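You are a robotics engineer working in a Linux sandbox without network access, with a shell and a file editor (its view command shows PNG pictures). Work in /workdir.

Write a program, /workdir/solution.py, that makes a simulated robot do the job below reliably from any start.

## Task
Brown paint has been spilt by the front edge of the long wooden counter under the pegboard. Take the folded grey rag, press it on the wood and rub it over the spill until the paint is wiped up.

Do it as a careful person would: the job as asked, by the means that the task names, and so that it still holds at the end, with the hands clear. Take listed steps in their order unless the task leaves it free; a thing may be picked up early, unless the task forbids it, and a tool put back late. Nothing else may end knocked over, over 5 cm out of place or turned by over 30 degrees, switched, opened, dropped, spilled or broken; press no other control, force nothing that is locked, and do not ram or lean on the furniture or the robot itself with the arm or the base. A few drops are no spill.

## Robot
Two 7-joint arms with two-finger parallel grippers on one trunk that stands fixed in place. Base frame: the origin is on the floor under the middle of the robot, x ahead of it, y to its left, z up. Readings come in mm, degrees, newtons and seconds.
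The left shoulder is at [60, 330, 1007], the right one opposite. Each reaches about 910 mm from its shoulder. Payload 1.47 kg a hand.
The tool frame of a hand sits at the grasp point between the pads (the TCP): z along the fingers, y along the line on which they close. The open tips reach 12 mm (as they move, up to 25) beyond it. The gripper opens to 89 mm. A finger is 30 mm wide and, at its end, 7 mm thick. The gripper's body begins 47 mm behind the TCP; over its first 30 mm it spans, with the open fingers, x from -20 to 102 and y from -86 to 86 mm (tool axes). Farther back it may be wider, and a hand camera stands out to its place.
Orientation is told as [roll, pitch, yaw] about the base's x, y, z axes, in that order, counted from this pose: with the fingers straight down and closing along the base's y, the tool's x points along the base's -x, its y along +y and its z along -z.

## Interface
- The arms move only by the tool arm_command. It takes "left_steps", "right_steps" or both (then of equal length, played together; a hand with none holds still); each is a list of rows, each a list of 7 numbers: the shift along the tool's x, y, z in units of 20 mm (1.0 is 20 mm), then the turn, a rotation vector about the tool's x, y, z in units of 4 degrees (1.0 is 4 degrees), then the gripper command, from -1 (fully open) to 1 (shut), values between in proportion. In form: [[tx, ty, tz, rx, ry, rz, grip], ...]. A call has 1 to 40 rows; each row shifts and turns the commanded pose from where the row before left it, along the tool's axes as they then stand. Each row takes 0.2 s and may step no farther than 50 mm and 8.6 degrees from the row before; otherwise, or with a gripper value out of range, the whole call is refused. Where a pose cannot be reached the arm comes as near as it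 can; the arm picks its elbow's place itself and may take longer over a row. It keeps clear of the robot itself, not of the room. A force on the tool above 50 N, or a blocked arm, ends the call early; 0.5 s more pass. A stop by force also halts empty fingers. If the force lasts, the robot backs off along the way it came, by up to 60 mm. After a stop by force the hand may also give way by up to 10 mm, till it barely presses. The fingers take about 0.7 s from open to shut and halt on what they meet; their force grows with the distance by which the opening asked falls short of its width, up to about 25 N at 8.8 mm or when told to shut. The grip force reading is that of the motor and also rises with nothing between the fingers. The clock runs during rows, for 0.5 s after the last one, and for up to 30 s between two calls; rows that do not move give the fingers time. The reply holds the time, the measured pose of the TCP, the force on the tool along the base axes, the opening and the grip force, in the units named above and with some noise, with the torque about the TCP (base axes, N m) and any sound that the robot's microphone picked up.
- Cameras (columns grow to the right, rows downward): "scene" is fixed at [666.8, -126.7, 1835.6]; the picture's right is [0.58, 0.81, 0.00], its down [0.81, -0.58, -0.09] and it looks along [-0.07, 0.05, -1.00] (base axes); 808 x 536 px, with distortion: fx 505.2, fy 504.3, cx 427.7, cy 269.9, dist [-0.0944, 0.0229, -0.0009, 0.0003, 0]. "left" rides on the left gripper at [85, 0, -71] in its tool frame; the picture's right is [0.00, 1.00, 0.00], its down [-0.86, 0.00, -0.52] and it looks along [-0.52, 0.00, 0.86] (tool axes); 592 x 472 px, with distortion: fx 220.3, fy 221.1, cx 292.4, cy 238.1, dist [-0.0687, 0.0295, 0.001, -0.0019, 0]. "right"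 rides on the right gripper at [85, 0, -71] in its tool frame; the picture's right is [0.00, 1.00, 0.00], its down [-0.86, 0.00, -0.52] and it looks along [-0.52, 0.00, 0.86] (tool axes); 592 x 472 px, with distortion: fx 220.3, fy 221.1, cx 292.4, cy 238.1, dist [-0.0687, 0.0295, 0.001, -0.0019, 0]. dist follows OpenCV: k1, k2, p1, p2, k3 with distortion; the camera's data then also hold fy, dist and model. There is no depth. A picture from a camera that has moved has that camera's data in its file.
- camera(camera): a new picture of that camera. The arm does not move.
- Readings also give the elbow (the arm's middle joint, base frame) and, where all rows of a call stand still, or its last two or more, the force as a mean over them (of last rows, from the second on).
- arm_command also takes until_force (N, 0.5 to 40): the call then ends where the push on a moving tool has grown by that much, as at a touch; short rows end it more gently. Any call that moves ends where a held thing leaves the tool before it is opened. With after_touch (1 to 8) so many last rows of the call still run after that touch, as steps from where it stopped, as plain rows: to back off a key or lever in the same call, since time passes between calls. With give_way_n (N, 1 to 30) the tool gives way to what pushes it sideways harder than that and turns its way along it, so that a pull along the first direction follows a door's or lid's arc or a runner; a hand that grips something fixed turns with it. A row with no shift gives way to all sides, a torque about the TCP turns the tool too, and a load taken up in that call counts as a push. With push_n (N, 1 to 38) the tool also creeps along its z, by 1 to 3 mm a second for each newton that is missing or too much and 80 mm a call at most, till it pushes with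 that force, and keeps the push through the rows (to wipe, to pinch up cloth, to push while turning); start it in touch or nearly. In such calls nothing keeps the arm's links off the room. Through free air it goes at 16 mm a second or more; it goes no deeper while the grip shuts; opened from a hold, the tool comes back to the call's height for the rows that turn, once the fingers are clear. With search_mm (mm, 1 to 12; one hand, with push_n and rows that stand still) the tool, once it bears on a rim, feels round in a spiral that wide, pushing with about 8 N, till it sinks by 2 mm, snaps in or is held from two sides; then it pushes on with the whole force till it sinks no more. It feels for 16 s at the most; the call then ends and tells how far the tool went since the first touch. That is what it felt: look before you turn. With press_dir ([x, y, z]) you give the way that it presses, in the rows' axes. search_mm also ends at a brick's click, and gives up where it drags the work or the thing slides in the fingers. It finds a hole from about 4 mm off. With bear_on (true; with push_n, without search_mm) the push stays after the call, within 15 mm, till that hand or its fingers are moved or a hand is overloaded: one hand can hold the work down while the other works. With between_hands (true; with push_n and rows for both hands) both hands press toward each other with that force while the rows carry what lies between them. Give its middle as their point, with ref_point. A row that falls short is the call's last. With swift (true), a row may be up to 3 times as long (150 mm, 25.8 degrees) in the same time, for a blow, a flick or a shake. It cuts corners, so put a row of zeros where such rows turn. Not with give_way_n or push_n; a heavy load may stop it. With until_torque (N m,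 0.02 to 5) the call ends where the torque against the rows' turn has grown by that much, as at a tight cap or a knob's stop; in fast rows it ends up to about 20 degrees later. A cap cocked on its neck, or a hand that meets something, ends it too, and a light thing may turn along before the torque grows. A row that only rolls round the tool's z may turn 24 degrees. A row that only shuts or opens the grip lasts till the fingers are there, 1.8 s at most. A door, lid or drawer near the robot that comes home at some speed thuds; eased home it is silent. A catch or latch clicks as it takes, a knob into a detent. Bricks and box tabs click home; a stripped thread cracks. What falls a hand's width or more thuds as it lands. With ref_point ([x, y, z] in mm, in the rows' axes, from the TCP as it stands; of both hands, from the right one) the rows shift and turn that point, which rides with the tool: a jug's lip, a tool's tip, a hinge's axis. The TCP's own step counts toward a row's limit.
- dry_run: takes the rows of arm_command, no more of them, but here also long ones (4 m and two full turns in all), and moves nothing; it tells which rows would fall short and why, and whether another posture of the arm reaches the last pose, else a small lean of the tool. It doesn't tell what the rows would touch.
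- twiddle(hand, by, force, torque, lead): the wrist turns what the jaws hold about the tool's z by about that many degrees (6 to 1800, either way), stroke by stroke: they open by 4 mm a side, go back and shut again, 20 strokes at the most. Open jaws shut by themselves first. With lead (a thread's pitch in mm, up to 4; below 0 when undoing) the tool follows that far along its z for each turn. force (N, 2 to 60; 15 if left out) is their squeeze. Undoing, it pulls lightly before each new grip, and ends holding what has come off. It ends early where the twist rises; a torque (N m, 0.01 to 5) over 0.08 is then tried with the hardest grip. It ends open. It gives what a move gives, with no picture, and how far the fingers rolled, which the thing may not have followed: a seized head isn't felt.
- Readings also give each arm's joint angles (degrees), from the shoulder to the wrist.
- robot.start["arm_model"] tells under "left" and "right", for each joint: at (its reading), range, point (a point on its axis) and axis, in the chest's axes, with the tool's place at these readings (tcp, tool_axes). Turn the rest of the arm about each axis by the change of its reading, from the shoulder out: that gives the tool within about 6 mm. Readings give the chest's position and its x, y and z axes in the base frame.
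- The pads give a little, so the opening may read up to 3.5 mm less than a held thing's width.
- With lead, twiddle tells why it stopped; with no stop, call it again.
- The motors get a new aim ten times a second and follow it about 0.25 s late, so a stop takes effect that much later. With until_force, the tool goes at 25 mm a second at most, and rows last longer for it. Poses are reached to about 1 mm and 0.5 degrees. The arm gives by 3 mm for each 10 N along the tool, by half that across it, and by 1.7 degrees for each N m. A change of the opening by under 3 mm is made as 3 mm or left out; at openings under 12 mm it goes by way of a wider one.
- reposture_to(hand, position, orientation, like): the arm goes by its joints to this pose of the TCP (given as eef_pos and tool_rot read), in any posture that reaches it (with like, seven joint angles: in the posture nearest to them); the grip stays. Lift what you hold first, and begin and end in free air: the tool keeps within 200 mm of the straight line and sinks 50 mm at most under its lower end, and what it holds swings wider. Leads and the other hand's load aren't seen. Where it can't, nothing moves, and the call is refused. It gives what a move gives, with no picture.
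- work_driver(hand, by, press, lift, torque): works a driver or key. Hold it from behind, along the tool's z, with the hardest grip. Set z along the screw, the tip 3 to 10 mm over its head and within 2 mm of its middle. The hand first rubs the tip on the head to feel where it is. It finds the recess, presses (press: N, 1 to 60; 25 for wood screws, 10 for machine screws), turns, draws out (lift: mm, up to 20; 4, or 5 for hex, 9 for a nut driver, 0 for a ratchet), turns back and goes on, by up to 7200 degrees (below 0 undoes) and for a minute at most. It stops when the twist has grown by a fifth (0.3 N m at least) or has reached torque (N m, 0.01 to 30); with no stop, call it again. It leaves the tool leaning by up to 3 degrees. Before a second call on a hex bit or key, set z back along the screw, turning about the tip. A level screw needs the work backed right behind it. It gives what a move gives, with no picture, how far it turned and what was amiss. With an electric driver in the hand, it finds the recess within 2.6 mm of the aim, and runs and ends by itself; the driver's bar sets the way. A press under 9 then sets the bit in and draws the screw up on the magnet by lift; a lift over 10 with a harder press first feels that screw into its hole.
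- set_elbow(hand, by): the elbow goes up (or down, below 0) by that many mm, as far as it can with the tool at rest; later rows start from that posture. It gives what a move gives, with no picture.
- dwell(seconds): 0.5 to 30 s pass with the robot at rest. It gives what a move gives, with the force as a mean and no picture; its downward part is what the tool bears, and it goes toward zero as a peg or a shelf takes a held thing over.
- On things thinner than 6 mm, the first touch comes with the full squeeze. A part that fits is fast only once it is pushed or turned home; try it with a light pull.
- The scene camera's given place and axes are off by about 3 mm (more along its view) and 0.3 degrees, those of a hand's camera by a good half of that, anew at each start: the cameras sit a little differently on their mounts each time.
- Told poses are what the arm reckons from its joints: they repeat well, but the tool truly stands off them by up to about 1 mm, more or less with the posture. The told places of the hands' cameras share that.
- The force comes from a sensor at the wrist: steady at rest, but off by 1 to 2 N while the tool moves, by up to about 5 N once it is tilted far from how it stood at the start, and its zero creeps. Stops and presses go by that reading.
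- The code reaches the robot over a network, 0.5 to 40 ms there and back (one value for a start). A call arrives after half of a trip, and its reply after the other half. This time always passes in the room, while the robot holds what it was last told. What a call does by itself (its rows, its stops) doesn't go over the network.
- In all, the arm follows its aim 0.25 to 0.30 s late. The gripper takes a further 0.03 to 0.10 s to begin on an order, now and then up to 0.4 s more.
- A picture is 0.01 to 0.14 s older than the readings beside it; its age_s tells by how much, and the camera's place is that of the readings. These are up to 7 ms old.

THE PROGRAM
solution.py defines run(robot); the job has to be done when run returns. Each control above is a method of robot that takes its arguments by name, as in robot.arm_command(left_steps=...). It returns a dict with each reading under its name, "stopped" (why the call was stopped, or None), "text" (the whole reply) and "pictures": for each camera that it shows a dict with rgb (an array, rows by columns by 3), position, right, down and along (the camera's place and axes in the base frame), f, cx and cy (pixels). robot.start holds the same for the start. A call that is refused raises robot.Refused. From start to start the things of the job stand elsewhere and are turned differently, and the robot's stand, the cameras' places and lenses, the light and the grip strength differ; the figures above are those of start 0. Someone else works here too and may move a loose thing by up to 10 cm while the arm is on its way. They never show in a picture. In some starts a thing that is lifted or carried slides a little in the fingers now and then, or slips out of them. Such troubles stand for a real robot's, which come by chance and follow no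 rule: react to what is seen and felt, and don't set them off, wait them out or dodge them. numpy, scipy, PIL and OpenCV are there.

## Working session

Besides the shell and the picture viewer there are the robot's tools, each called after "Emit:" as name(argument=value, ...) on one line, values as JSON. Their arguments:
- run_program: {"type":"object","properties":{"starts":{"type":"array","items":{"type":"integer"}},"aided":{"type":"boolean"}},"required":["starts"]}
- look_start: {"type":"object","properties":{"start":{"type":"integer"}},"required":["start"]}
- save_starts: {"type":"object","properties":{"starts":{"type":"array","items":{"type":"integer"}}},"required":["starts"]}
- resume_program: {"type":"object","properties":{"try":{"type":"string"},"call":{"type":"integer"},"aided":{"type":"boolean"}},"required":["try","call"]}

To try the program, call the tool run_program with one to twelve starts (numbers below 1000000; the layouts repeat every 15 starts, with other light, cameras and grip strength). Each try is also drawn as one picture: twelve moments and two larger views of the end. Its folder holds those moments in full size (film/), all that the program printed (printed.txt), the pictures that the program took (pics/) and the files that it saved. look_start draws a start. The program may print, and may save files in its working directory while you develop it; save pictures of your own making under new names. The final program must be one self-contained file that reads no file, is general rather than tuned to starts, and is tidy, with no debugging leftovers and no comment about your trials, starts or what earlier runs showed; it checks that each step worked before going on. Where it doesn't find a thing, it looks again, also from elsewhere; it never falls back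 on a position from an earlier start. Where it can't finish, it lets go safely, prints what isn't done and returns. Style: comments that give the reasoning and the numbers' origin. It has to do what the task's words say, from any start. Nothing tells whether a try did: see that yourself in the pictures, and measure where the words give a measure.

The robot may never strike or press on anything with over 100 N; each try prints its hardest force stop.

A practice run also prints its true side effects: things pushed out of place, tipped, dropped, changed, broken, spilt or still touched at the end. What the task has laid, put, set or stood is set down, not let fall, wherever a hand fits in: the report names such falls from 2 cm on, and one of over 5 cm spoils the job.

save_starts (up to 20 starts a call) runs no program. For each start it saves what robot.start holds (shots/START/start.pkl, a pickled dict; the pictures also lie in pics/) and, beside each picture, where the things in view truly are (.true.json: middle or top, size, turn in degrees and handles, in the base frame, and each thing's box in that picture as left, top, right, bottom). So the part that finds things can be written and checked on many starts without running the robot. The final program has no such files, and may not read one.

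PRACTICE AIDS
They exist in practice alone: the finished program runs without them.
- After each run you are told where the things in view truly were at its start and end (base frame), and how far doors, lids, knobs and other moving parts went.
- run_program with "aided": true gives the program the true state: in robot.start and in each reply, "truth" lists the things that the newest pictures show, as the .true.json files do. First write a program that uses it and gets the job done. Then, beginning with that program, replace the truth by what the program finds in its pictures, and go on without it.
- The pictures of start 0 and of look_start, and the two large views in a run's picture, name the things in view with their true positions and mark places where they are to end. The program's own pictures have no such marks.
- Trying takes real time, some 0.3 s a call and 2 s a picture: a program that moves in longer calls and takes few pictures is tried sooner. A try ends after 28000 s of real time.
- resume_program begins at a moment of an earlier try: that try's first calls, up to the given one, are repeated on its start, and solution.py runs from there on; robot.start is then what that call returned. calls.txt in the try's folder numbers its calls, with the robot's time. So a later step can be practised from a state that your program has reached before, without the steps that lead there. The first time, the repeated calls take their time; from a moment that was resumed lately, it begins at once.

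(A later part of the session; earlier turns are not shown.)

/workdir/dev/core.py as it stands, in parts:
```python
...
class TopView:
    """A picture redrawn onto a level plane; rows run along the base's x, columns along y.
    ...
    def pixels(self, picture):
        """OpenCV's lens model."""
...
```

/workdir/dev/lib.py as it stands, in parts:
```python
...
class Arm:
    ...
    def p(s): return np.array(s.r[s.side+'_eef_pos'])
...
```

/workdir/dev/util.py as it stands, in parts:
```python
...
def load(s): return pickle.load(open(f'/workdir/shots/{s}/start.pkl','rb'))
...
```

```bash
cd /workdir; cat dev/core.py
```

```text
"""Wipe the spilt paint off the counter with the folded rag.

The right hand finds the spill, slides the rag to where it can be pinched from
straight above, lifts it, lays it on the paint and rubs until its camera sees bare
wood. A moving rag shoves wet paint ahead of itself, so it never slides toward the
counter's front edge: strokes run along that edge and step away from it, and every
other way is made through the air.

Lengths are in mm, angles in degrees, forces in N; heights count from the wood.
"""
import cv2
import numpy as np
from scipy import ndimage
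from scipy.spatial.transform import Rotation

# The arm, from the robot's description and the link lengths of its arm_model.
SHOULDER = np.array([60.0, -330.0, 1007.0])
WRIST_BEHIND, WRIST_ASIDE = 247.0, 76.0   # the wrist point, seen from the TCP
EASY_STRETCH, FULL_STRETCH = 635.0, 646.0  # shoulder to wrist; a straight arm has 649
MAX_LEAN = 60                             # beyond this the wrist housing nears the wood
CAMERA_IN_TOOL = np.array([85.0, 0.0, -71.0])
FINGERS_DOWN = np.diag([-1.0, 1.0, -1.0])  # tool axes at roll = pitch = yaw = 0
ROW_TIME, ROWS_PER_CALL = 0.2, 40
LEFT_REST = np.array([330.0, 290.0, 1180.0])  # before its own shoulder, out of the way

OPEN, HALF_OPEN, SHUT = -1.0, -0.3, 1.0   # 89, 58 and 0 mm
HELD_WIDTH = 3.5                          # one doubled layer of cloth is about 6 mm

# Heights of the TCP. Shut fingertips reach 25 mm beyond it, and the 240 mm rag,
# less the 89 mm gathered in the jaws, hangs about 85 mm below those.
LOOK_HEIGHT = 190
CARRY_HEIGHT = 150
HOVER_HEIGHT = 70
LAID_HEIGHT = 42                          # four layers of cloth under the fingertips
RAG_TOP = 8
ROLL_OUT = 130                            # a bit more than the descent keeps it taut

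TOUCH_FORCE = 5                           # well over the sensor's 2 N error in motion
DRAG_FORCE, PINCH_FORCE, WIPE_FORCE = 7, 10, 12

TRAVEL_SPEED, DRAG_SPEED = 150, 75        # mm/s
RUB_SPEED, SOAK_SPEED = 50, 20
ROW_PITCH = 35                            # 30 mm fingers press the cloth a bit wider
OVERRUN = 25                              # a stroke ends this far past the paint
SIDE_ROOM = 80                            # machines stand to both sides, so the hand
                                          # keeps this near to the spill's two flanks
PUDDLE_AREA = 500                         # mm2; from here on paint is soaked up first
CLEAN_AREA = 15                           # mm2; a few pinheads, the cameras' limit
MAX_PASSES, MAX_TAKES = 7, 6
USUAL_BENCH_HEIGHT = 900.0                # only seeds the triangulation


class Failed(Exception):
    """A step did not work and trying again will not help."""


class RagLost(Exception):
    """The rag is no longer between the fingers."""


def heading(angle):
    return np.array([np.cos(np.radians(angle)), np.sin(np.radians(angle))])


def bearing(vector):
    return float(np.degrees(np.arctan2(vector[1], vector[0])))


def within_right_angle(angle):
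    """The smallest turn that does the same for a line, which has no front or back."""
    return (angle + 90) % 180 - 90


def tool_axes(yaw, lean=0):
    """Fingers down, leaning toward yaw, with both tips level.

    The camera rides on the far, upper side, so it stays off the wood at any lean.
    """
    turn = Rotation.from_euler("ZY", [yaw, -lean], degrees=True)
    return turn.as_matrix() @ np.diag([1.0, -1.0, -1.0])


def in_reach(position, axes, stretch=EASY_STRETCH):
    """The wrist may lie anywhere on a circle round the tool's axis."""
    to_shoulder = SHOULDER - (position - WRIST_BEHIND * axes[:, 2])
    along = to_shoulder @ axes[:, 2]
    across = np.linalg.norm(to_shoulder - along * axes[:, 2])
    return np.hypot(along, across - WRIST_ASIDE) <= stretch


def least_lean(position, yaw, stretch=EASY_STRETCH):
    """Tool axes as upright as the arm's reach allows there, or None."""
    for lean in range(0, MAX_LEAN + 1, 2):
        if in_reach(position, tool_axes(yaw, lean), stretch):
            return tool_axes(yaw, lean)
    return None


class Hand:
    """Moves one hand through poses given in the base frame."""

    def __init__(self, robot, side):
        self.robot, self.side = robot, side
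        self.reply = robot.start
        self.grip = OPEN
        self.loaded = False

    def reading(self, name):
        return np.array(self.reply[f"{self.side}_{name}"], float)

    @property
    def position(self):
        return self.reading("eef_pos")

    @property
    def axes(self):
        turn = Rotation.from_euler("xyz", self.reading("tool_rot"), degrees=True)
        return turn.as_matrix() @ FINGERS_DOWN

    @property
    def holds_cloth(self):
        return self.reading("grip_width") > HELD_WIDTH

    def rows(self, poses, speed):
        """Straight lines through (position, axes) poses; axes of None stay as they are."""
        position, axes, rows = self.position, self.axes, []
        for goal, goal_axes in poses:
            turn = Rotation.from_matrix(np.eye(3) if goal_axes is None else axes.T @ goal_axes)
            turn = turn.as_rotvec(degrees=True)
            count = int(max(np.linalg.norm(goal - position) / (speed * ROW_TIME),
                            np.linalg.norm(turn) / 7)) + 1    # a row may turn by 8.6
            shift, turn = (goal - position) / count, turn / count
            for _ in range(count):
                rows.append([*(axes.T @ shift / 20).tolist(), *(turn / 4).tolist(), self.grip])
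                axes = axes @ Rotation.from_rotvec(turn, degrees=True).as_matrix()
            position = goal
        return rows

    def still(self, seconds):
        return [[0.0] * 6 + [self.grip]] * round(seconds / ROW_TIME)

    def send(self, rows, **options):
        """Play the rows; returns why they were stopped, or None."""
        for first in range(0, len(rows), ROWS_PER_CALL):
            steps = {f"{self.side}_steps": rows[first:first + ROWS_PER_CALL]}
            self.reply = self.robot.arm_command(**steps, **options)
            stopped = self.reply["stopped"]
            if stopped and self.loaded:
                # If the rag has slipped out, the fingers need a moment to show it.
                self.reply = self.robot.dwell(seconds=0.5)
            if self.loaded and not self.holds_cloth:
                self.loaded = False
                raise RagLost
            if stopped:
                return stopped
        return None

    def move(self, *poses):
        """Go through free air.

        The first move after a press ends up to 10 mm low, as the arm springs back.
        """
        for way in (poses, poses[-1:]):
            stopped = self.send(self.rows(way, TRAVEL_SPEED))
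            if stopped:
                raise Failed(f"the arm was held up ({stopped})")
            if np.linalg.norm(self.position - poses[-1][0]) < 15:
                return
        raise Failed("the arm cannot reach where it has to go")

    def touch(self, *poses):
        """Go gently through the poses until something bears on the fingers."""
        if not self.send(self.rows(poses, 25), until_force=TOUCH_FORCE):
            raise Failed("the hand did not meet the counter where it was seen")

    def press(self, force, seconds, poses=(), speed=RUB_SPEED):
        """Push straight down for a while, then slide through the poses still pushing."""
        rows = self.still(seconds) + self.rows(poses, speed)
        stopped = self.send(rows, push_n=force, press_dir=(-self.axes[2]).tolist())
        if stopped:
            raise Failed(f"the hand was held up on the counter ({stopped})")
        if self.reading("force")[2] < force / 3:
            raise Failed("the hand does not bear on the counter")

    def open(self, grip=OPEN):
        self.grip, self.loaded = grip, False
        self.send(self.still(ROW_TIME))


class Patch:
    """Some cells of a top view, as points of the base frame."""

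    def __init__(self, view, mask):
        self.view, self.mask = view, mask
        self.points = view.xy[mask]
        self.middle = self.points.mean(axis=0)
        self.area = mask.sum() * view.cell ** 2
        rim = view.grown(mask, 8) & ~view.grown(mask, 4)
        self.cut_off = (rim & ~view.seen).any()
        self.wood_around = (rim & view.wood).sum() / max((rim & view.seen).sum(), 1)

    def shape(self):
        """Bearing of the long side, length and width (of an evenly filled rectangle)."""
        spread, directions = np.linalg.eigh(np.cov(self.points.T))
        width, length = np.sqrt(12 * spread)
        return bearing(directions[:, 1]), length, width


class TopView:
    """A picture redrawn onto a level plane; rows run along the base's x, columns along y.

    Colours are logarithmic ratios, counted from the wood's own, so that neither
    brightness nor colour cast matters. As (red/green, green/blue) the wood stays within
    (0.05, 0.09) of zero, neutral grey lies at (-0.22, -0.32), the paint at (0.30, 0.24).
    """

    def __init__(self, picture, height, middle, half_size, cell, on_hand):
        self.eye, self.height, self.cell = np.array(picture["position"]), height, cell
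        steps = np.arange(-half_size, half_size + cell, cell)
        self.xy = np.dstack(np.meshgrid(middle[0] + steps, middle[1] + steps, indexing="ij"))
        ray = np.dstack([self.xy, np.full(self.xy.shape[:2], height)]) - self.eye
        depth = np.maximum(ray @ picture["along"], 1.0)
        self.right, self.down = ray @ picture["right"] / depth, ray @ picture["down"] / depth
        column, row = self.pixels(picture)
        rows, columns = picture["rgb"].shape[:2]
        self.seen = ((np.hypot(self.right, self.down) < 1.7) & (column > 2) & (row > 2)
                     & (column < columns - 3) & (row < rows - 3))
        if on_hand:
            self.seen &= self.down < 0.11     # the fingertips begin at a slope of 0.15

        rgb = cv2.GaussianBlur(picture["rgb"].astype(np.float32), (0, 0), 0.8)
        log = np.log(cv2.remap(rgb, column, row, cv2.INTER_LINEAR) + 4)
        red, yellow = log[..., 0] - log[..., 1], log[..., 1] - log[..., 2]
        light = log.mean(axis=2)
        tan = self.seen & (abs(red - 0.25) < 0.15) & (abs(yellow - 0.38) < 0.18)
        if not tan.any():
            self.seen, tan = tan, ~tan
        self.red, self.yellow, self.light = (c - np.median(c[tan]) for c in (red, yellow, light))
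        self.wood = self.seen & (abs(self.red) < 0.11) & (abs(self.yellow) < 0.18)
        self.grey = self.seen & (self.red + self.yellow < -0.29) & (self.red < -0.08)
        self.brown = self.seen & (self.red > 0.13) & (self.yellow > -0.1) & (self.yellow < 0.6)

    def pixels(self, picture):
        """OpenCV's lens model."""
        k1, k2, p1, p2, k3 = picture.get("dist", np.zeros(5))
        x, y = np.clip(self.right, -2, 2), np.clip(self.down, -2, 2)
        r2 = x * x + y * y
        radial = 1 + r2 * (k1 + r2 * (k2 + r2 * k3))
        x, y = (x * radial + 2 * p1 * x * y + p2 * (r2 + 2 * x * x),
                y * radial + 2 * p2 * x * y + p1 * (r2 + 2 * y * y))
        return ((picture["cx"] + picture["f"] * x).astype(np.float32),
                (picture["cy"] + picture.get("fy", picture["f"]) * y).astype(np.float32))

    def grown(self, mask, by):
        return self.depth_inside(~mask) <= by

    def depth_inside(self, mask):
        return cv2.distanceTransform(mask.astype(np.uint8), cv2.DIST_L2, 5) * self.cell

    def lookup(self, values, points):
        index = np.rint((points - self.xy[0, 0]) / self.cell).astype(int)
        return values[tuple(np.clip(index, 0, len(values) - 1).T)]

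    def patches(self, mask, thinnest, smallest, largest):
        """Connected parts of the mask within an area range, without thin spurs."""
        mask = mask & self.grown(self.depth_inside(mask) > thinnest / 2, thinnest)
        labels, _ = ndimage.label(mask)
        areas = np.bincount(labels.ravel()) * self.cell ** 2
        return [Patch(self, ndimage.binary_fill_holes(labels == k))
                for k in range(1, len(areas)) if smallest <= areas[k] <= largest]

    def spill(self):
        """An island in the wood that is brown, at least at its rim: wet paint may glare."""
        def brown_area(patch):
            return (patch.mask & self.brown).sum() * self.cell ** 2

        islands = [p for p in self.patches(self.seen & ~self.wood, 8, PUDDLE_AREA, 30000)
                   if p.wood_around > 0.9 and not p.cut_off and brown_area(p) > 0.1 * p.area]
        return max(islands, key=brown_area, default=None)

    def rag(self, on_counter, near=None):
        """A mid-grey patch with wood round it, from a wad's area to the unfolded rag's.

        The machines' grey parts are darker, or smaller than a 60 x 100 mm wad.
        """
        cloth = self.grey & on_counter & (self.light > -1.0) & (self.light < 0.6)
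        found = [p for p in self.patches(cloth, 16, 5500, 65000) if p.wood_around > 0.5]
        if near is None:
            return max(found, key=lambda p: p.area * p.wood_around ** 2, default=None)
        found = [p for p in found if np.linalg.norm(p.middle - near) < 200]
        return min(found, key=lambda p: np.linalg.norm(p.middle - near), default=None)

    def front_edge(self, near):
        """A point on the counter's near edge and the edge's inward normal, or None."""
        labels, _ = ndimage.label(self.depth_inside(self.wood) > self.cell)
        counter = labels == 1 + np.argmax(np.bincount(labels.ravel(), minlength=2)[1:])
        columns = np.flatnonzero(counter.any(axis=0) & (abs(self.xy[0, :, 1] - near[1]) < 150))
        first = counter[:, columns].argmax(axis=0)
        in_sight = self.seen[np.maximum(first - 5, 0), columns]
        points = self.xy[first - 1, columns][in_sight]
        if len(points) * self.cell < 100:
            return None
        dx, dy, x, y = cv2.fitLine(points.astype(np.float32), cv2.DIST_L1, 0, 0.01, 0.01).ravel()
        return np.array([x, y], float), np.sign(dy) * np.array([dy, -dx], float)

    def traces(self):
        """Paint that is left, and where this view can tell.

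        Specks and smears are only a little redder than the wood, so they are held against
        its median over 30 mm along the grain, which takes the grain itself out.
        """
        foreign = self.depth_inside(~self.wood & ~self.brown & (self.light < 0.3)) > 4
        clear = self.seen & ~self.grown(foreign, 12)
        window = (1, int(30 / self.cell) | 1)
        redder = self.red - ndimage.median_filter(self.red, window)
        darker = ndimage.median_filter(self.light, window) - self.light
        return clear & (self.brown | ((redder > 0.05) & (darker > 0.06))), clear


def crossing(patches):
    """The point nearest to all sight lines through the patches, and the worst miss."""
    eyes = np.array([p.view.eye for p in patches])
    rays = np.array([np.append(p.middle, p.view.height) for p in patches]) - eyes
    rays /= np.linalg.norm(rays, axis=1, keepdims=True)
< truncated lines 326-405 >
...self.hand.move((np.append(xy, USUAL_BENCH_HEIGHT + LOOK_HEIGHT), tool_axes(0)))
            pictures.append(self.picture("right"))

        def spills(height):
            found = [TopView(p, height, place, 260, 1, on_hand=True).spill() for p in pictures]
            return [patch for patch in found if patch]

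        found = spills(USUAL_BENCH_HEIGHT)
        if len(found) == 1:
            found += filter(None, [self.overview(USUAL_BENCH_HEIGHT).spill()])
        if len(found) < 2:
            return False
        point, miss = crossing(found)
        found = spills(point[2])
        edges = [edge for edge in (p.view.front_edge(p.middle) for p in found) if edge]
        if miss > 10 or not edges:    # the cameras' mounts account for about 5 mm
            return False

        self.counter = Counter(point[2], *edges[0])
        self.spill = self.counter.local(max(found, key=lambda p: p.area).points)
        low, high = self.spill.min(axis=0), self.spill.max(axis=0)
        self.lane = (low[1] - SIDE_ROOM, high[1] + SIDE_ROOM)
        # Half the rag's width and a 25 mm gap behind the paint, toward the right shoulder.
        self.bay = self.counter.xy(high[0] + 85, self.lane[0] + 50)
        print(f"Spill of {len(self.spill)} mm2 at {np.rint(point)}, {low[0]:.0f} mm from the edge.")
        return True

    def in_lane(self, xy):
        depth, along = self.counter.local(xy)
        return self.counter.xy(depth, np.clip(along, *self.lane))

    def rag_view(self, xy):
        height = self.counter.height + RAG_TOP
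        return TopView(self.picture("right"), height, xy, 300, 2, on_hand=True)

    def rag_in(self, view, near=None):
        # The floor is grey too, so only what lies behind the edge counts.
        return view.rag(self.counter.local(view.xy)[..., 0] > 8, near)

    def look_for_rag(self, xy):
        """Look at xy from 270 mm, as steeply as the reach allows.

        The camera looks 31 degrees behind the fingers; the middle of the picture's free
        part lies 18 degrees ahead of that.
        """
        target = self.counter.above(self.in_lane(xy), 0)
        yaw = self.counter.yaw
        for lean in range(0, MAX_LEAN + 1, 5):
            axes = tool_axes(yaw, lean)
            position = target - 270 * tool_axes(yaw, lean - 13)[:, 2] - axes @ CAMERA_IN_TOOL
            if in_reach(position, axes):
                self.hand.move((position, axes))
                return self.rag_in(self.rag_view(xy), xy)
        return None

    def rag_places(self):
        """Where to look for the rag, the likeliest place first."""
        if self.rag_guess is not None:
            yield self.rag_guess
        self.stand_back()
        rag = self.rag_in(self.overview(self.counter.height + RAG_TOP))
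        if rag:
            yield rag.middle
        for depth in (420, 260, 100):   # a look covers about 300 mm of the counter's depth
            for along in self.lane:
                yield self.counter.xy(depth, along)

    def find_rag(self):
        for place in self.rag_places():
            rag = self.look_for_rag(place)
            if rag and rag.cut_off:
                rag = self.look_for_rag(rag.middle) or rag
            if rag:
                self.rag_guess = rag.middle
                return rag
        raise Failed("the rag was not found on the counter")

    def rag_has_stayed(self, rag):
        """A last look just before the touch, since someone may have moved the rag.

        From so near only its far part shows, so that part is compared.
        """
        view = self.rag_view(rag.middle)
        expected = rag.points[view.lookup(view.seen, rag.points)]
        now = view.patches(view.grey & (self.counter.local(view.xy)[..., 0] > 8), 16, 1000, 65000)
        return len(expected) == 0 or any(
            np.linalg.norm(patch.middle - expected.mean(axis=0)) < 20 for patch in now)

    def look_for_paint(self):
        """Paint cells of 1 mm2 in counter coordinates, from three viewpoints.

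        The hanging rag hides a strip of each picture, and glare may hide some more.
        """
        counter = self.counter
        middle = self.spill.mean(axis=0)
        paint, checked = False, False
        for side in (-1, 0, 1):
            # 65 mm in, the rag hangs wholly over the counter.
            xy = counter.xy(max(middle[0] - 45, 65), middle[1] + side * SIDE_ROOM)
            self.hand.move(counter.pose(xy, LOOK_HEIGHT))
            view = TopView(self.picture("right"), counter.height, counter.xy(*middle), 170, 1,
                           on_hand=True)
            traces, clear = view.traces()
            if self.hand.loaded:
                # Stains on the hanging cloth are not on the wood.
                clear &= (abs(view.right) > 0.3) | (view.down < -0.6)
            paint, checked = paint | (traces & clear), checked | clear
        local = counter.local(view.xy)
        # All that the pressed cloth can have touched; the last 4 mm blur into the floor.
        zone = ((local[..., 0] > 4) & (local[..., 0] < self.spill[:, 0].max() + 55)
                & (local[..., 1] > self.lane[0] - OVERRUN) & (local[..., 1] < self.lane[1] + OVERRUN))
        if checked[zone].mean() < 0.8:
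            raise Failed("the wiped place could not be seen")
        self.paint_left = int((paint & zone).sum())
        return local[paint & zone]

    # ---- taking the rag

    def take_rag(self):
        for _ in range(8):
            rag = self.find_rag()
            direction, length, width = rag.shape()
            # Closing along the long side puts both fingertips on cloth, also on a wad.
            askew = within_right_angle(direction - 90 - self.counter.yaw)
            yaw = self.counter.yaw + (askew if length > 1.15 * width else 0)
            if not in_reach(self.counter.above(rag.middle, HOVER_HEIGHT), tool_axes(yaw),
                            FULL_STRETCH):
                self.draw_near(rag, self.counter.yaw - yaw)
            elif self.pinch(rag, yaw):
                return
        raise Failed("the rag could not be pinched")

    def drag_hold(self, rag, yaw):
        """Where two fingertips reach onto the rag best, and the tool axes there.

        A pull through the rag's middle does not turn it, so the spot keeps near that line
        and in the lane. Only for a rag at the limit of reach is it put close to the hem.
        """
        view, counter = rag.view, self.counter
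        inside = view.depth_inside(rag.mask)
        tip = 33 * heading(yaw + 90)    # the middle of a fingertip of the half open hand
        margin = np.minimum(view.lookup(inside, rag.points + tip),
                            view.lookup(inside, rag.points - tip))
        along = counter.local(rag.points)[:, 1]
        off_lane = abs(along - np.clip(along, self.lane[0] + 15, self.lane[1]))
        off_line = abs((rag.points - rag.middle) @ heading(bearing(self.bay - rag.middle) + 90))
        cost = np.linalg.norm(rag.points - SHOULDER[:2], axis=1) + 3 * off_lane
        for hem, stretch, centring in ((25, EASY_STRETCH, 1), (8, FULL_STRETCH, 0)):
            if (margin >= hem).any():
                spot = rag.points[np.where(margin >= hem, cost + centring * off_line, np.inf).argmin()]
                axes = least_lean(counter.above(spot, HOVER_HEIGHT), yaw, stretch)
                if axes is not None:
                    return spot, axes
        raise Failed("the rag lies out of reach")

    def draw_near(self, rag, turn):
        """Slide the rag to the bay under two fingertips, squaring it to the edge on the way.

        Far back the hand has to lean, and a leaning pinch would hold the cloth askew.
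        """
        hand, counter = self.hand, self.counter
        spot, axes = self.drag_hold(rag, bearing(rag.middle - SHOULDER[:2]))
        hand.grip = HALF_OPEN
        hand.move((counter.above(spot, HOVER_HEIGHT), axes))
        if self.rag_has_stayed(rag):
            hand.touch((counter.above(spot, 5), None))
            turn = Rotation.from_euler("z", np.clip(turn, -35, 35), degrees=True).as_matrix()
            goal = self.bay + turn[:2, :2] @ (spot - rag.middle)
            hand.press(DRAG_FORCE, 0.6, [(np.append(goal, hand.position[2]), turn @ axes)],
                       DRAG_SPEED)
            hand.move((counter.above(goal, HOVER_HEIGHT), None))
            self.rag_guess = self.bay

    def pinch(self, rag, yaw):
        """Gather a ridge of all layers between the fingers, and lift the rag by it."""
        hand, counter = self.hand, self.counter
        hand.grip = OPEN
        hand.move((counter.above(rag.middle, HOVER_HEIGHT), tool_axes(yaw)))
        if not self.rag_has_stayed(rag):
            return False
        hand.touch((counter.above(rag.middle, -5), None))
        hand.press(PINCH_FORCE, 0.6)
        hand.grip = SHUT
        hand.press(PINCH_FORCE, 1.2)
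        if not hand.holds_cloth:
            hand.open()
            hand.move((counter.above(rag.middle, HOVER_HEIGHT), None))
            return False
        hand.loaded = True
        hand.move(counter.pose(rag.middle, CARRY_HEIGHT + 10, yaw))
        return True

    # ---- wiping

    def lay_down(self, depth, along, way):
        """Come down slantwise (way: +1 leftward, -1 rightward) with the fingers ending there.

        The hanging ends touch first and the cloth rolls out behind the fingers as a flat
        pad, which keeps them off the wood. Lowered straight it would crumple.
        """
        hand, counter = self.hand, self.counter
        end = counter.xy(depth, along)
        hand.move(counter.pose(counter.xy(depth, along - way * ROLL_OUT), CARRY_HEIGHT))
        hand.touch(counter.pose(end, LAID_HEIGHT), (counter.above(end, 10), None))

    def rub(self, corners, speed, soak=0.6):
        level = self.hand.position[2]
        poses = [(np.append(self.counter.xy(*corner), level), None) for corner in corners]
        self.hand.press(WIPE_FORCE, soak, poses, speed)

    def lift(self):
        self.hand.move(self.counter.pose(self.hand.position[:2], CARRY_HEIGHT + 10))

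    def soak_up(self, paint):
        """Cover the puddle, let the cloth drink, then rub slowly on and back across it."""
        low, high = paint.min(axis=0), paint.max(axis=0)
        depth = max((low[0] + high[0]) / 2, ROW_PITCH)
        way = self.way_in(low[1], high[1])
        near, far = (low[1], high[1])[::way]
        self.lay_down(depth, np.clip(far + way * 5, *self.lane), way)
        stops = np.clip([far + way * 40, near - way * OVERRUN], *self.lane)
        self.rub([(depth, along) for along in stops], SOAK_SPEED, soak=3)
        self.lift()

    def way_in(self, low, high):
        """From which side to lay the rag on a stretch so that the fingers end at its far end.

        The sides alternate, which brings dry cloth under the fingers, if the lane has room.
        """
        way = -1 if self.passes % 2 else 1
        start = (high if way > 0 else low) - way * ROLL_OUT
        return way if self.lane[0] <= start <= self.lane[1] else -way

    def sweep(self, paint):
        """Rub over all these points in rows along the edge, the frontmost row first.

        Thin paint comes off only where the fingers press the cloth, hence the close rows.
        """
        rows = []
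        while len(paint):
            # The fingertips, 30 mm wide, stay wholly on the counter.
            depth = max(paint[:, 0].min() + ROW_PITCH / 2, OVERRUN)
            covered = paint[:, 0] <= depth + ROW_PITCH / 2
            along = paint[covered, 1]
            rows.append((depth, np.clip([along.min() - OVERRUN, along.max() + OVERRUN], *self.lane)))
            paint = paint[~covered]
        way = self.way_in(*rows[0][1])
        corners = [(rows[0][0], along) for along in rows[0][1][::-way]]
        for depth, ends in rows[1:]:
            corners += [(depth, along) for along in sorted(ends, key=lambda e: abs(e - corners[-1][1]))]
        self.lay_down(*corners[0], way)
        self.rub(corners[1:], RUB_SPEED)
        self.lift()

    def wet_ground(self):
        """Points all over where soaking can have left a film too faint for the camera."""
        low, high = self.spill.min(axis=0), self.spill.max(axis=0)
        depths = np.arange(low[0] - 20, high[0] + 20, 1.0)
        return np.array([(depth, along) for depth in depths for along in (low[1] - 35, high[1] + 50)])

    def wipe(self):
        paint = self.look_for_paint() if self.passes else self.spill
        while self.passes < MAX_PASSES and (len(paint) > CLEAN_AREA or not self.swept):
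            if len(paint) >= PUDDLE_AREA:
                self.soak_up(paint)
                self.swept = False
            else:
                self.sweep(paint if self.swept else np.vstack([paint, self.wet_ground()]))
                self.swept = True
            self.passes += 1
            paint = self.look_for_paint()
            print(f"After pass {self.passes}, {len(paint)} mm2 of paint show.")

    # ---- leaving

    def put_down(self):
        """Lay the rag in the bay, unpressed so that it gives no paint back."""
        depth, along = self.counter.local(self.bay)
        self.lay_down(depth, along, -1)
        self.let_go()

    def let_go(self):
        self.hand.open(HALF_OPEN)
        self.rag_guess = self.hand.position[:2]
        self.lift()

    def stand_back(self):
        """Hold the hand high over the front edge, clear of everything."""
        self.hand.move(self.counter.pose(self.counter.xy(0, self.lane[0] + 30), LOOK_HEIGHT + 50))

    def do(self):
        self.survey()
        rag = self.rag_in(self.overview(self.counter.height + RAG_TOP))
        self.rag_guess = rag and rag.middle
        for _ in range(MAX_TAKES):
            try:
                self.take_rag()
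                self.wipe()
                self.put_down()
            except RagLost:
                print("The rag slipped out of the fingers.")
                self.let_go()
            if self.swept and (self.paint_left <= CLEAN_AREA or self.passes >= MAX_PASSES):
                break
        else:
            raise Failed("the rag kept slipping out of the fingers")
        self.stand_back()
        if self.paint_left > CLEAN_AREA:
            raise Failed(f"{self.paint_left} mm2 of paint still show")

    def give_up(self):
        """Leave the rag on the counter and the hand clear, as far as that still goes."""
        if self.counter is None:
            return
        steps = [self.lift, self.put_down] if self.hand.loaded else []
        for step in steps + [self.let_go, self.stand_back]:
            try:
                step()
            except (Failed, RagLost, self.robot.Refused) as trouble:
                print(f"While letting go: {trouble}")


def run(robot):
    job = Job(robot)
    try:
        job.do()
        print("The paint is wiped up and the rag lies on the counter.")
    except (Failed, robot.Refused) as trouble:
        print(f"The wiping is not done: {trouble}.")
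        job.give_up()
```

```bash
cd /workdir; cat dev/t1.py dev/util.py dev/sheet.py dev/orth.py; ls runs; ls shots
```

```text
import sys,time; sys.path.insert(0,'dev')
from util import *; import core
S=list(range(15))+list(range(100,120))
for s in S:
    d=load(s); t=json.load(open(f'shots/{s}/pics/000_scene.true.json'))
    c=[x for x in t['things'] if 'rag' in x['name']][0]['centre']; dy=c[1]+141
    t0=time.time()
    v=core.TopView(d['pictures']['scene'],900,(700,-150),600,3,False)
    sp=v.spill()
    v2=core.TopView(d['pictures']['scene'],908,(700,-150),600,3,False)
    on=v2.xy[...,0]>470
    r=v2.rag(on)
    cloth = v2.grey & on & (v2.light > -1.0) & (v2.light < 0.6)
    oth=[(np.rint(p.middle).tolist(),int(p.area),round(p.wood_around,2)) for p in v2.patches(cloth,16,3000,65000) if np.linalg.norm(p.middle-c[:2])>60]
    print(s,'spill',None if sp is None else (np.round(sp.middle-[0,dy]),int(sp.area)),'rag',None if r is None else (np.round(r.middle-c[:2]),int(r.area),np.round(r.shape()),round(r.wood_around,2),r.cut_off),oth,round(time.time()-t0,2))
import pickle,json,numpy as np,cv2
def project(pic,P):
    d=np.asarray(P,float)-np.asarray(pic['position'])
    z=d@np.asarray(pic['along']); x=d@np.asarray(pic['right'])/z; y=d@np.asarray(pic['down'])/z
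    k1,k2,p1,p2,k3=pic.get('dist',np.zeros(5))
    r2=x*x+y*y; g=1+k1*r2+k2*r2**2+k3*r2**3
    u=x*g+2*p1*x*y+p2*(r2+2*x*x); v=y*g+p1*(r2+2*y*y)+2*p2*x*y
    return pic['f']*u+pic['cx'], pic.get('fy',pic['f'])*v+pic['cy'], z
def ortho(pic,x0,x1,y0,y1,z=900,res=1.0):
    X,Y=np.meshgrid(np.arange(x0,x1,res),np.arange(y0,y1,res),indexing='ij')
    u,v,d=project(pic,np.stack([X,Y,np.full_like(X,z,dtype=float)],-1))
    u[d<=0]=-10
    return cv2.remap(pic['rgb'],u.astype('f4'),v.astype('f4'),cv2.INTER_LINEAR)
def load(s): return pickle.load(open(f'/workdir/shots/{s}/start.pkl','rb'))
def loadpic(path):
    p=json.load(open(path[:-4]+'.json')); p['rgb']=cv2.imread(path)[:,:,::-1].copy(); return p
import sys,cv2,numpy as np,os
out,cols,w=sys.argv[1],int(sys.argv[2]),int(sys.argv[3])
ims=[]
for f in sys.argv[4:]:
    im=cv2.imread(f); im=cv2.resize(im,(w,int(w*im.shape[0]/im.shape[1])),interpolation=cv2.INTER_AREA)
    cv2.putText(im,f.replace('runs/','').replace('/pics','')[-34:],(4,16),0,.5,(0,255,0),1); ims.append(im)
h=max(i.shape[0] for i in ims)
ims=[np.pad(i,((0,h-i.shape[0]),(0,0),(0,0))) for i in ims]
while len(ims)%cols: ims.append(ims[0]*0)
cv2.imwrite(out,np.vstack([np.hstack(ims[i:i+cols]) for i in range(0,len(ims),cols)]))
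import sys; sys.path.insert(0,'/workdir/dev')
from util import *
out=sys.argv[1]; x0,x1,y0,y1=map(int,sys.argv[2].split(',')); res=float(sys.argv[3]); cols=int(sys.argv[4])
ims=[]
for f in sys.argv[5:]:
    o=ortho(loadpic(f),x0,x1,y0,y1,res=res)[:,:,::-1].copy()
    for x in range(x0//50*50+50,x1,50): r=int((x-x0)/res); cv2.line(o,(0,r),(8,r),(0,255,0)); cv2.putText(o,str(x),(9,r+4),0,.4,(0,255,0))
    for y in range(y0//50*50+50,y1,50): c=int((y-y0)/res); cv2.line(o,(c,0),(c,8),(0,255,0)); cv2.putText(o,str(y),(c-14,20),0,.4,(0,255,0))
    cv2.putText(o,f.replace('runs/','').replace('/pics','')[-30:],(4,o.shape[0]-6),0,.45,(0,255,255),1); ims.append(o)
while len(ims)%cols: ims.append(ims[0]*0)
cv2.imwrite(out,np.vstack([np.hstack(ims[i:i+cols]) for i in range(0,len(ims),cols)]))
002_start0
003_start0
004_start0
005_start0
006_start0
007_start0
008_start0
009_start0
010_start0
0
1
10
100
101
102
103
104
105
106
107
108
109
11
110
111
112
113
114
115
116
117
118
119
12
13
14
2
3
4
5
6
7
8
9
```

```bash
cd /workdir; sed -n 318,412p dev/core.py; cat shots/0/pics/000_scene.true.json | head -80
```

```text
def crossing(patches):
    """The point nearest to all sight lines through the patches, and the worst miss."""
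    eyes = np.array([p.view.eye for p in patches])
    rays = np.array([np.append(p.middle, p.view.height) for p in patches]) - eyes
    rays /= np.linalg.norm(rays, axis=1, keepdims=True)
    across = np.eye(3) - rays[:, :, None] * rays[:, None, :]
    point = np.linalg.solve(across.sum(axis=0), np.einsum("nij,nj->i", across, eyes))
    return point, np.linalg.norm(np.einsum("nij,nj->ni", across, point - eyes), axis=1).max()


class Counter:
    """Counter coordinates: depth behind the front edge, and place along it to the left."""

    def __init__(self, height, origin, inward):
        self.height, self.origin, self.yaw = height, origin, bearing(inward)
        self.frame = np.array([inward, [-inward[1], inward[0]]])

    def local(self, xy):
        return (xy - self.origin) @ self.frame.T

    def xy(self, depth, along):
        return self.origin + np.array([depth, along]) @ self.frame

    def above(self, xy, height):
        return np.append(xy, self.height + height)

    def pose(self, xy, height, yaw=None):
        """A pose over xy, with the fingers closing along the edge unless yaw is given."""
        position = self.above(xy, height)
        axes = least_lean(position, self.yaw if yaw is None else yaw)
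        if axes is None:
            raise Failed("a place on the counter is out of reach")
        return position, axes


class Job:
    def __init__(self, robot):
        self.robot = robot
        self.hand = Hand(robot, "right")
        self.counter = None
        self.spill = None       # the spill as first seen, in counter coordinates
        self.lane = None        # how far the hand may go along the edge, both ways
        self.bay = None         # where the rag is pinched, and left at the end
        self.rag_guess = None
        self.passes = 0
        self.swept = False
        self.paint_left = None  # mm2 at the last look

    # ---- looking

    def picture(self, camera):
        return self.robot.camera(camera=camera)["pictures"][camera]

    def overview(self, height):
        """The scene camera's view of all that the arm can reach."""
        return TopView(self.picture("scene"), height, (700, -150), 600, 3, on_hand=False)

    def survey(self):
        """Find the spill, the counter's height and its front edge."""
        left = Hand(self.robot, "left")
        left.move((LEFT_REST, None))
        self.hand.reply = left.reply
        from_above = self.overview(USUAL_BENCH_HEIGHT).spill()

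        # Half a turn brings the camera to the far side; clockwise, the last joint has room.
        # The hand ends it 130 mm clear of the left one, which is more than the camera juts out.
        start = self.hand.position
        self.hand.move((start, tool_axes(90)), (start, tool_axes(0)))

        # Failing the overview, search the strip that the upright hand reaches.
        places = [] if from_above is None else [from_above.middle]
        places += [np.array([550.0, y]) for y in (-100, -200, 0)]
        for place in places:
            if self.measure(place):
                return
        raise Failed("no spill was found on the counter")

    def measure(self, place):
        """Look at a place from both sides; the two sight lines to the spill give its height."""
        pictures = []
        for side in (-1, 1):
            # The camera, 85 mm ahead of the TCP and looking back, then has the spill and
            # the edge in the part of its picture that the fingers leave free.
            xy = place + (-45, side * SIDE_ROOM)
            self.hand.move((np.append(xy, USUAL_BENCH_HEIGHT + LOOK_HEIGHT), tool_axes(0)))
            pictures.append(self.picture("right"))

        def spills(height):
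            found = [TopView(p, height, place, 260, 1, on_hand=True).spill() for p in pictures]
            return [patch for patch in found if patch]

        found = spills(USUAL_BENCH_HEIGHT)
        if len(found) == 1:
{"time_s": 0.0, "things": [{"name": "grey rag", "centre": [901.0, -141.0, 906.0], "corners": [[840.0, -262.0, 903.0], [959.0, -260.0, 903.0], [962.0, -19.0, 903.0], [841.0, -21.0, 903.0]], "top_z": 913.0, "own_corners": [[962.0, -19.0, 903.0], [958.0, -20.0, 909.0], [955.0, -260.0, 909.0], [959.0, -260.0, 903.0]], "lies_open": 0.53, "box": [424, 359, 571, 489]}, {"name": "wire wheel", "centre": [680.0, -370.0, 1050.0], "moves": "turns", "axis": [0.0, -1.0, 0.0], "pivot": [680.0, -370.0, 1050.0], "now": 0.0, "shut_open": [0.0, 360.0], "box": [270, 373, 337, 435]}, {"name": "buffer switch", "centre": [597.0, -520.0, 939.0], "handles": [[592.0, -520.0, 937.0]], "moves": "turns", "axis": [0.0, 1.0, 0.0], "pivot": [610.0, -520.0, 945.0], "now": -0.0, "shut_open": [0.0, 50.0], "box": [223, 407, 233, 420]}, {"name": "drill press switch", "centre": [667.0, 250.0, 1384.0], "handles": [[662.0, 250.0, 1382.0]], "moves": "turns", "axis": [0.0, 1.0, 0.0], "pivot": [680.0, 250.0, 1390.0], "now": -0.0, "shut_open": [0.0, 50.0], "box": [723, 81, 743, 102]}, {"name": "drill chuck", "centre": [735.0, 250.0, 1224.0], "moves": "turns", "axis": [0.0, 0.0, -1.0], "pivot": [735.0, 250.0, 1200.0], "now": 0.0, "shut_open": [0.0, 360.0], "box": [657, 170, 713, 207]}, {"name": "drill quill", "centre": [735.0, 250.0, 1303.0], "moves": "slides", "axis": [0.0, 0.0, -1.0], "now": -0.0, "shut_open": [0.0, 66.0], "box": [695, 170, 716, 196]}]}
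```

View /workdir/start0/pics/000_scene.png

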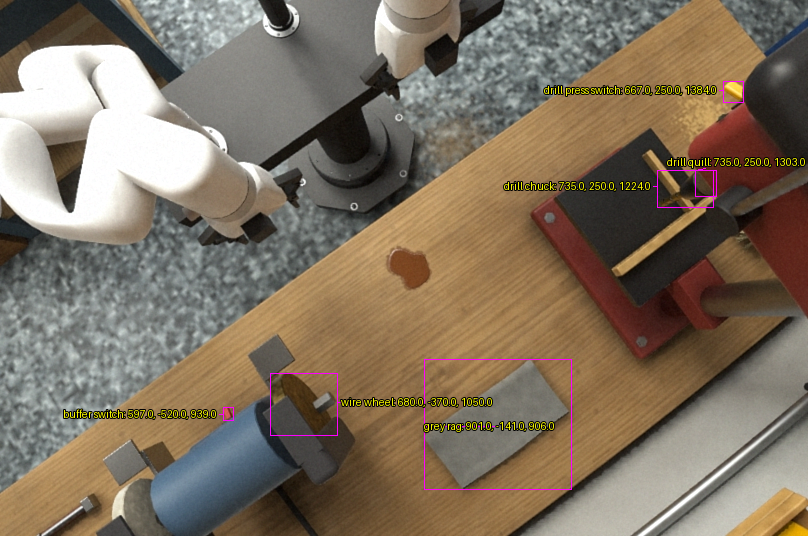

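```bash
cd /workdir; cat > dev/t2.py <<'E'
import sys,time; sys.path.insert(0,'dev')
from util import *; import core
ims=[]
for s in map(int,sys.argv[1:]):
    d=load(s); p=d['pictures']['scene']
    v=core.TopView(p,900,(700,-150),600,3,False)
    c,r=v.pixels(p); o=cv2.remap(p['rgb'],c,r,1)[:,:,::-1].copy()
    m=np.zeros_like(o); m[v.seen]=(40,40,40); m[v.wood]=(60,140,200); m[v.grey]=(200,200,200); m[v.brown]=(0,0,255)
    cv2.putText(o,str(s),(5,20),0,.7,(0,255,0),2)
    ims.append(np.vstack([o,m]))
cv2.imwrite('dev/o.png',np.hstack(ims))
E
python3 dev/t2.py 9 111 119 0
```

```text
(no output)
```

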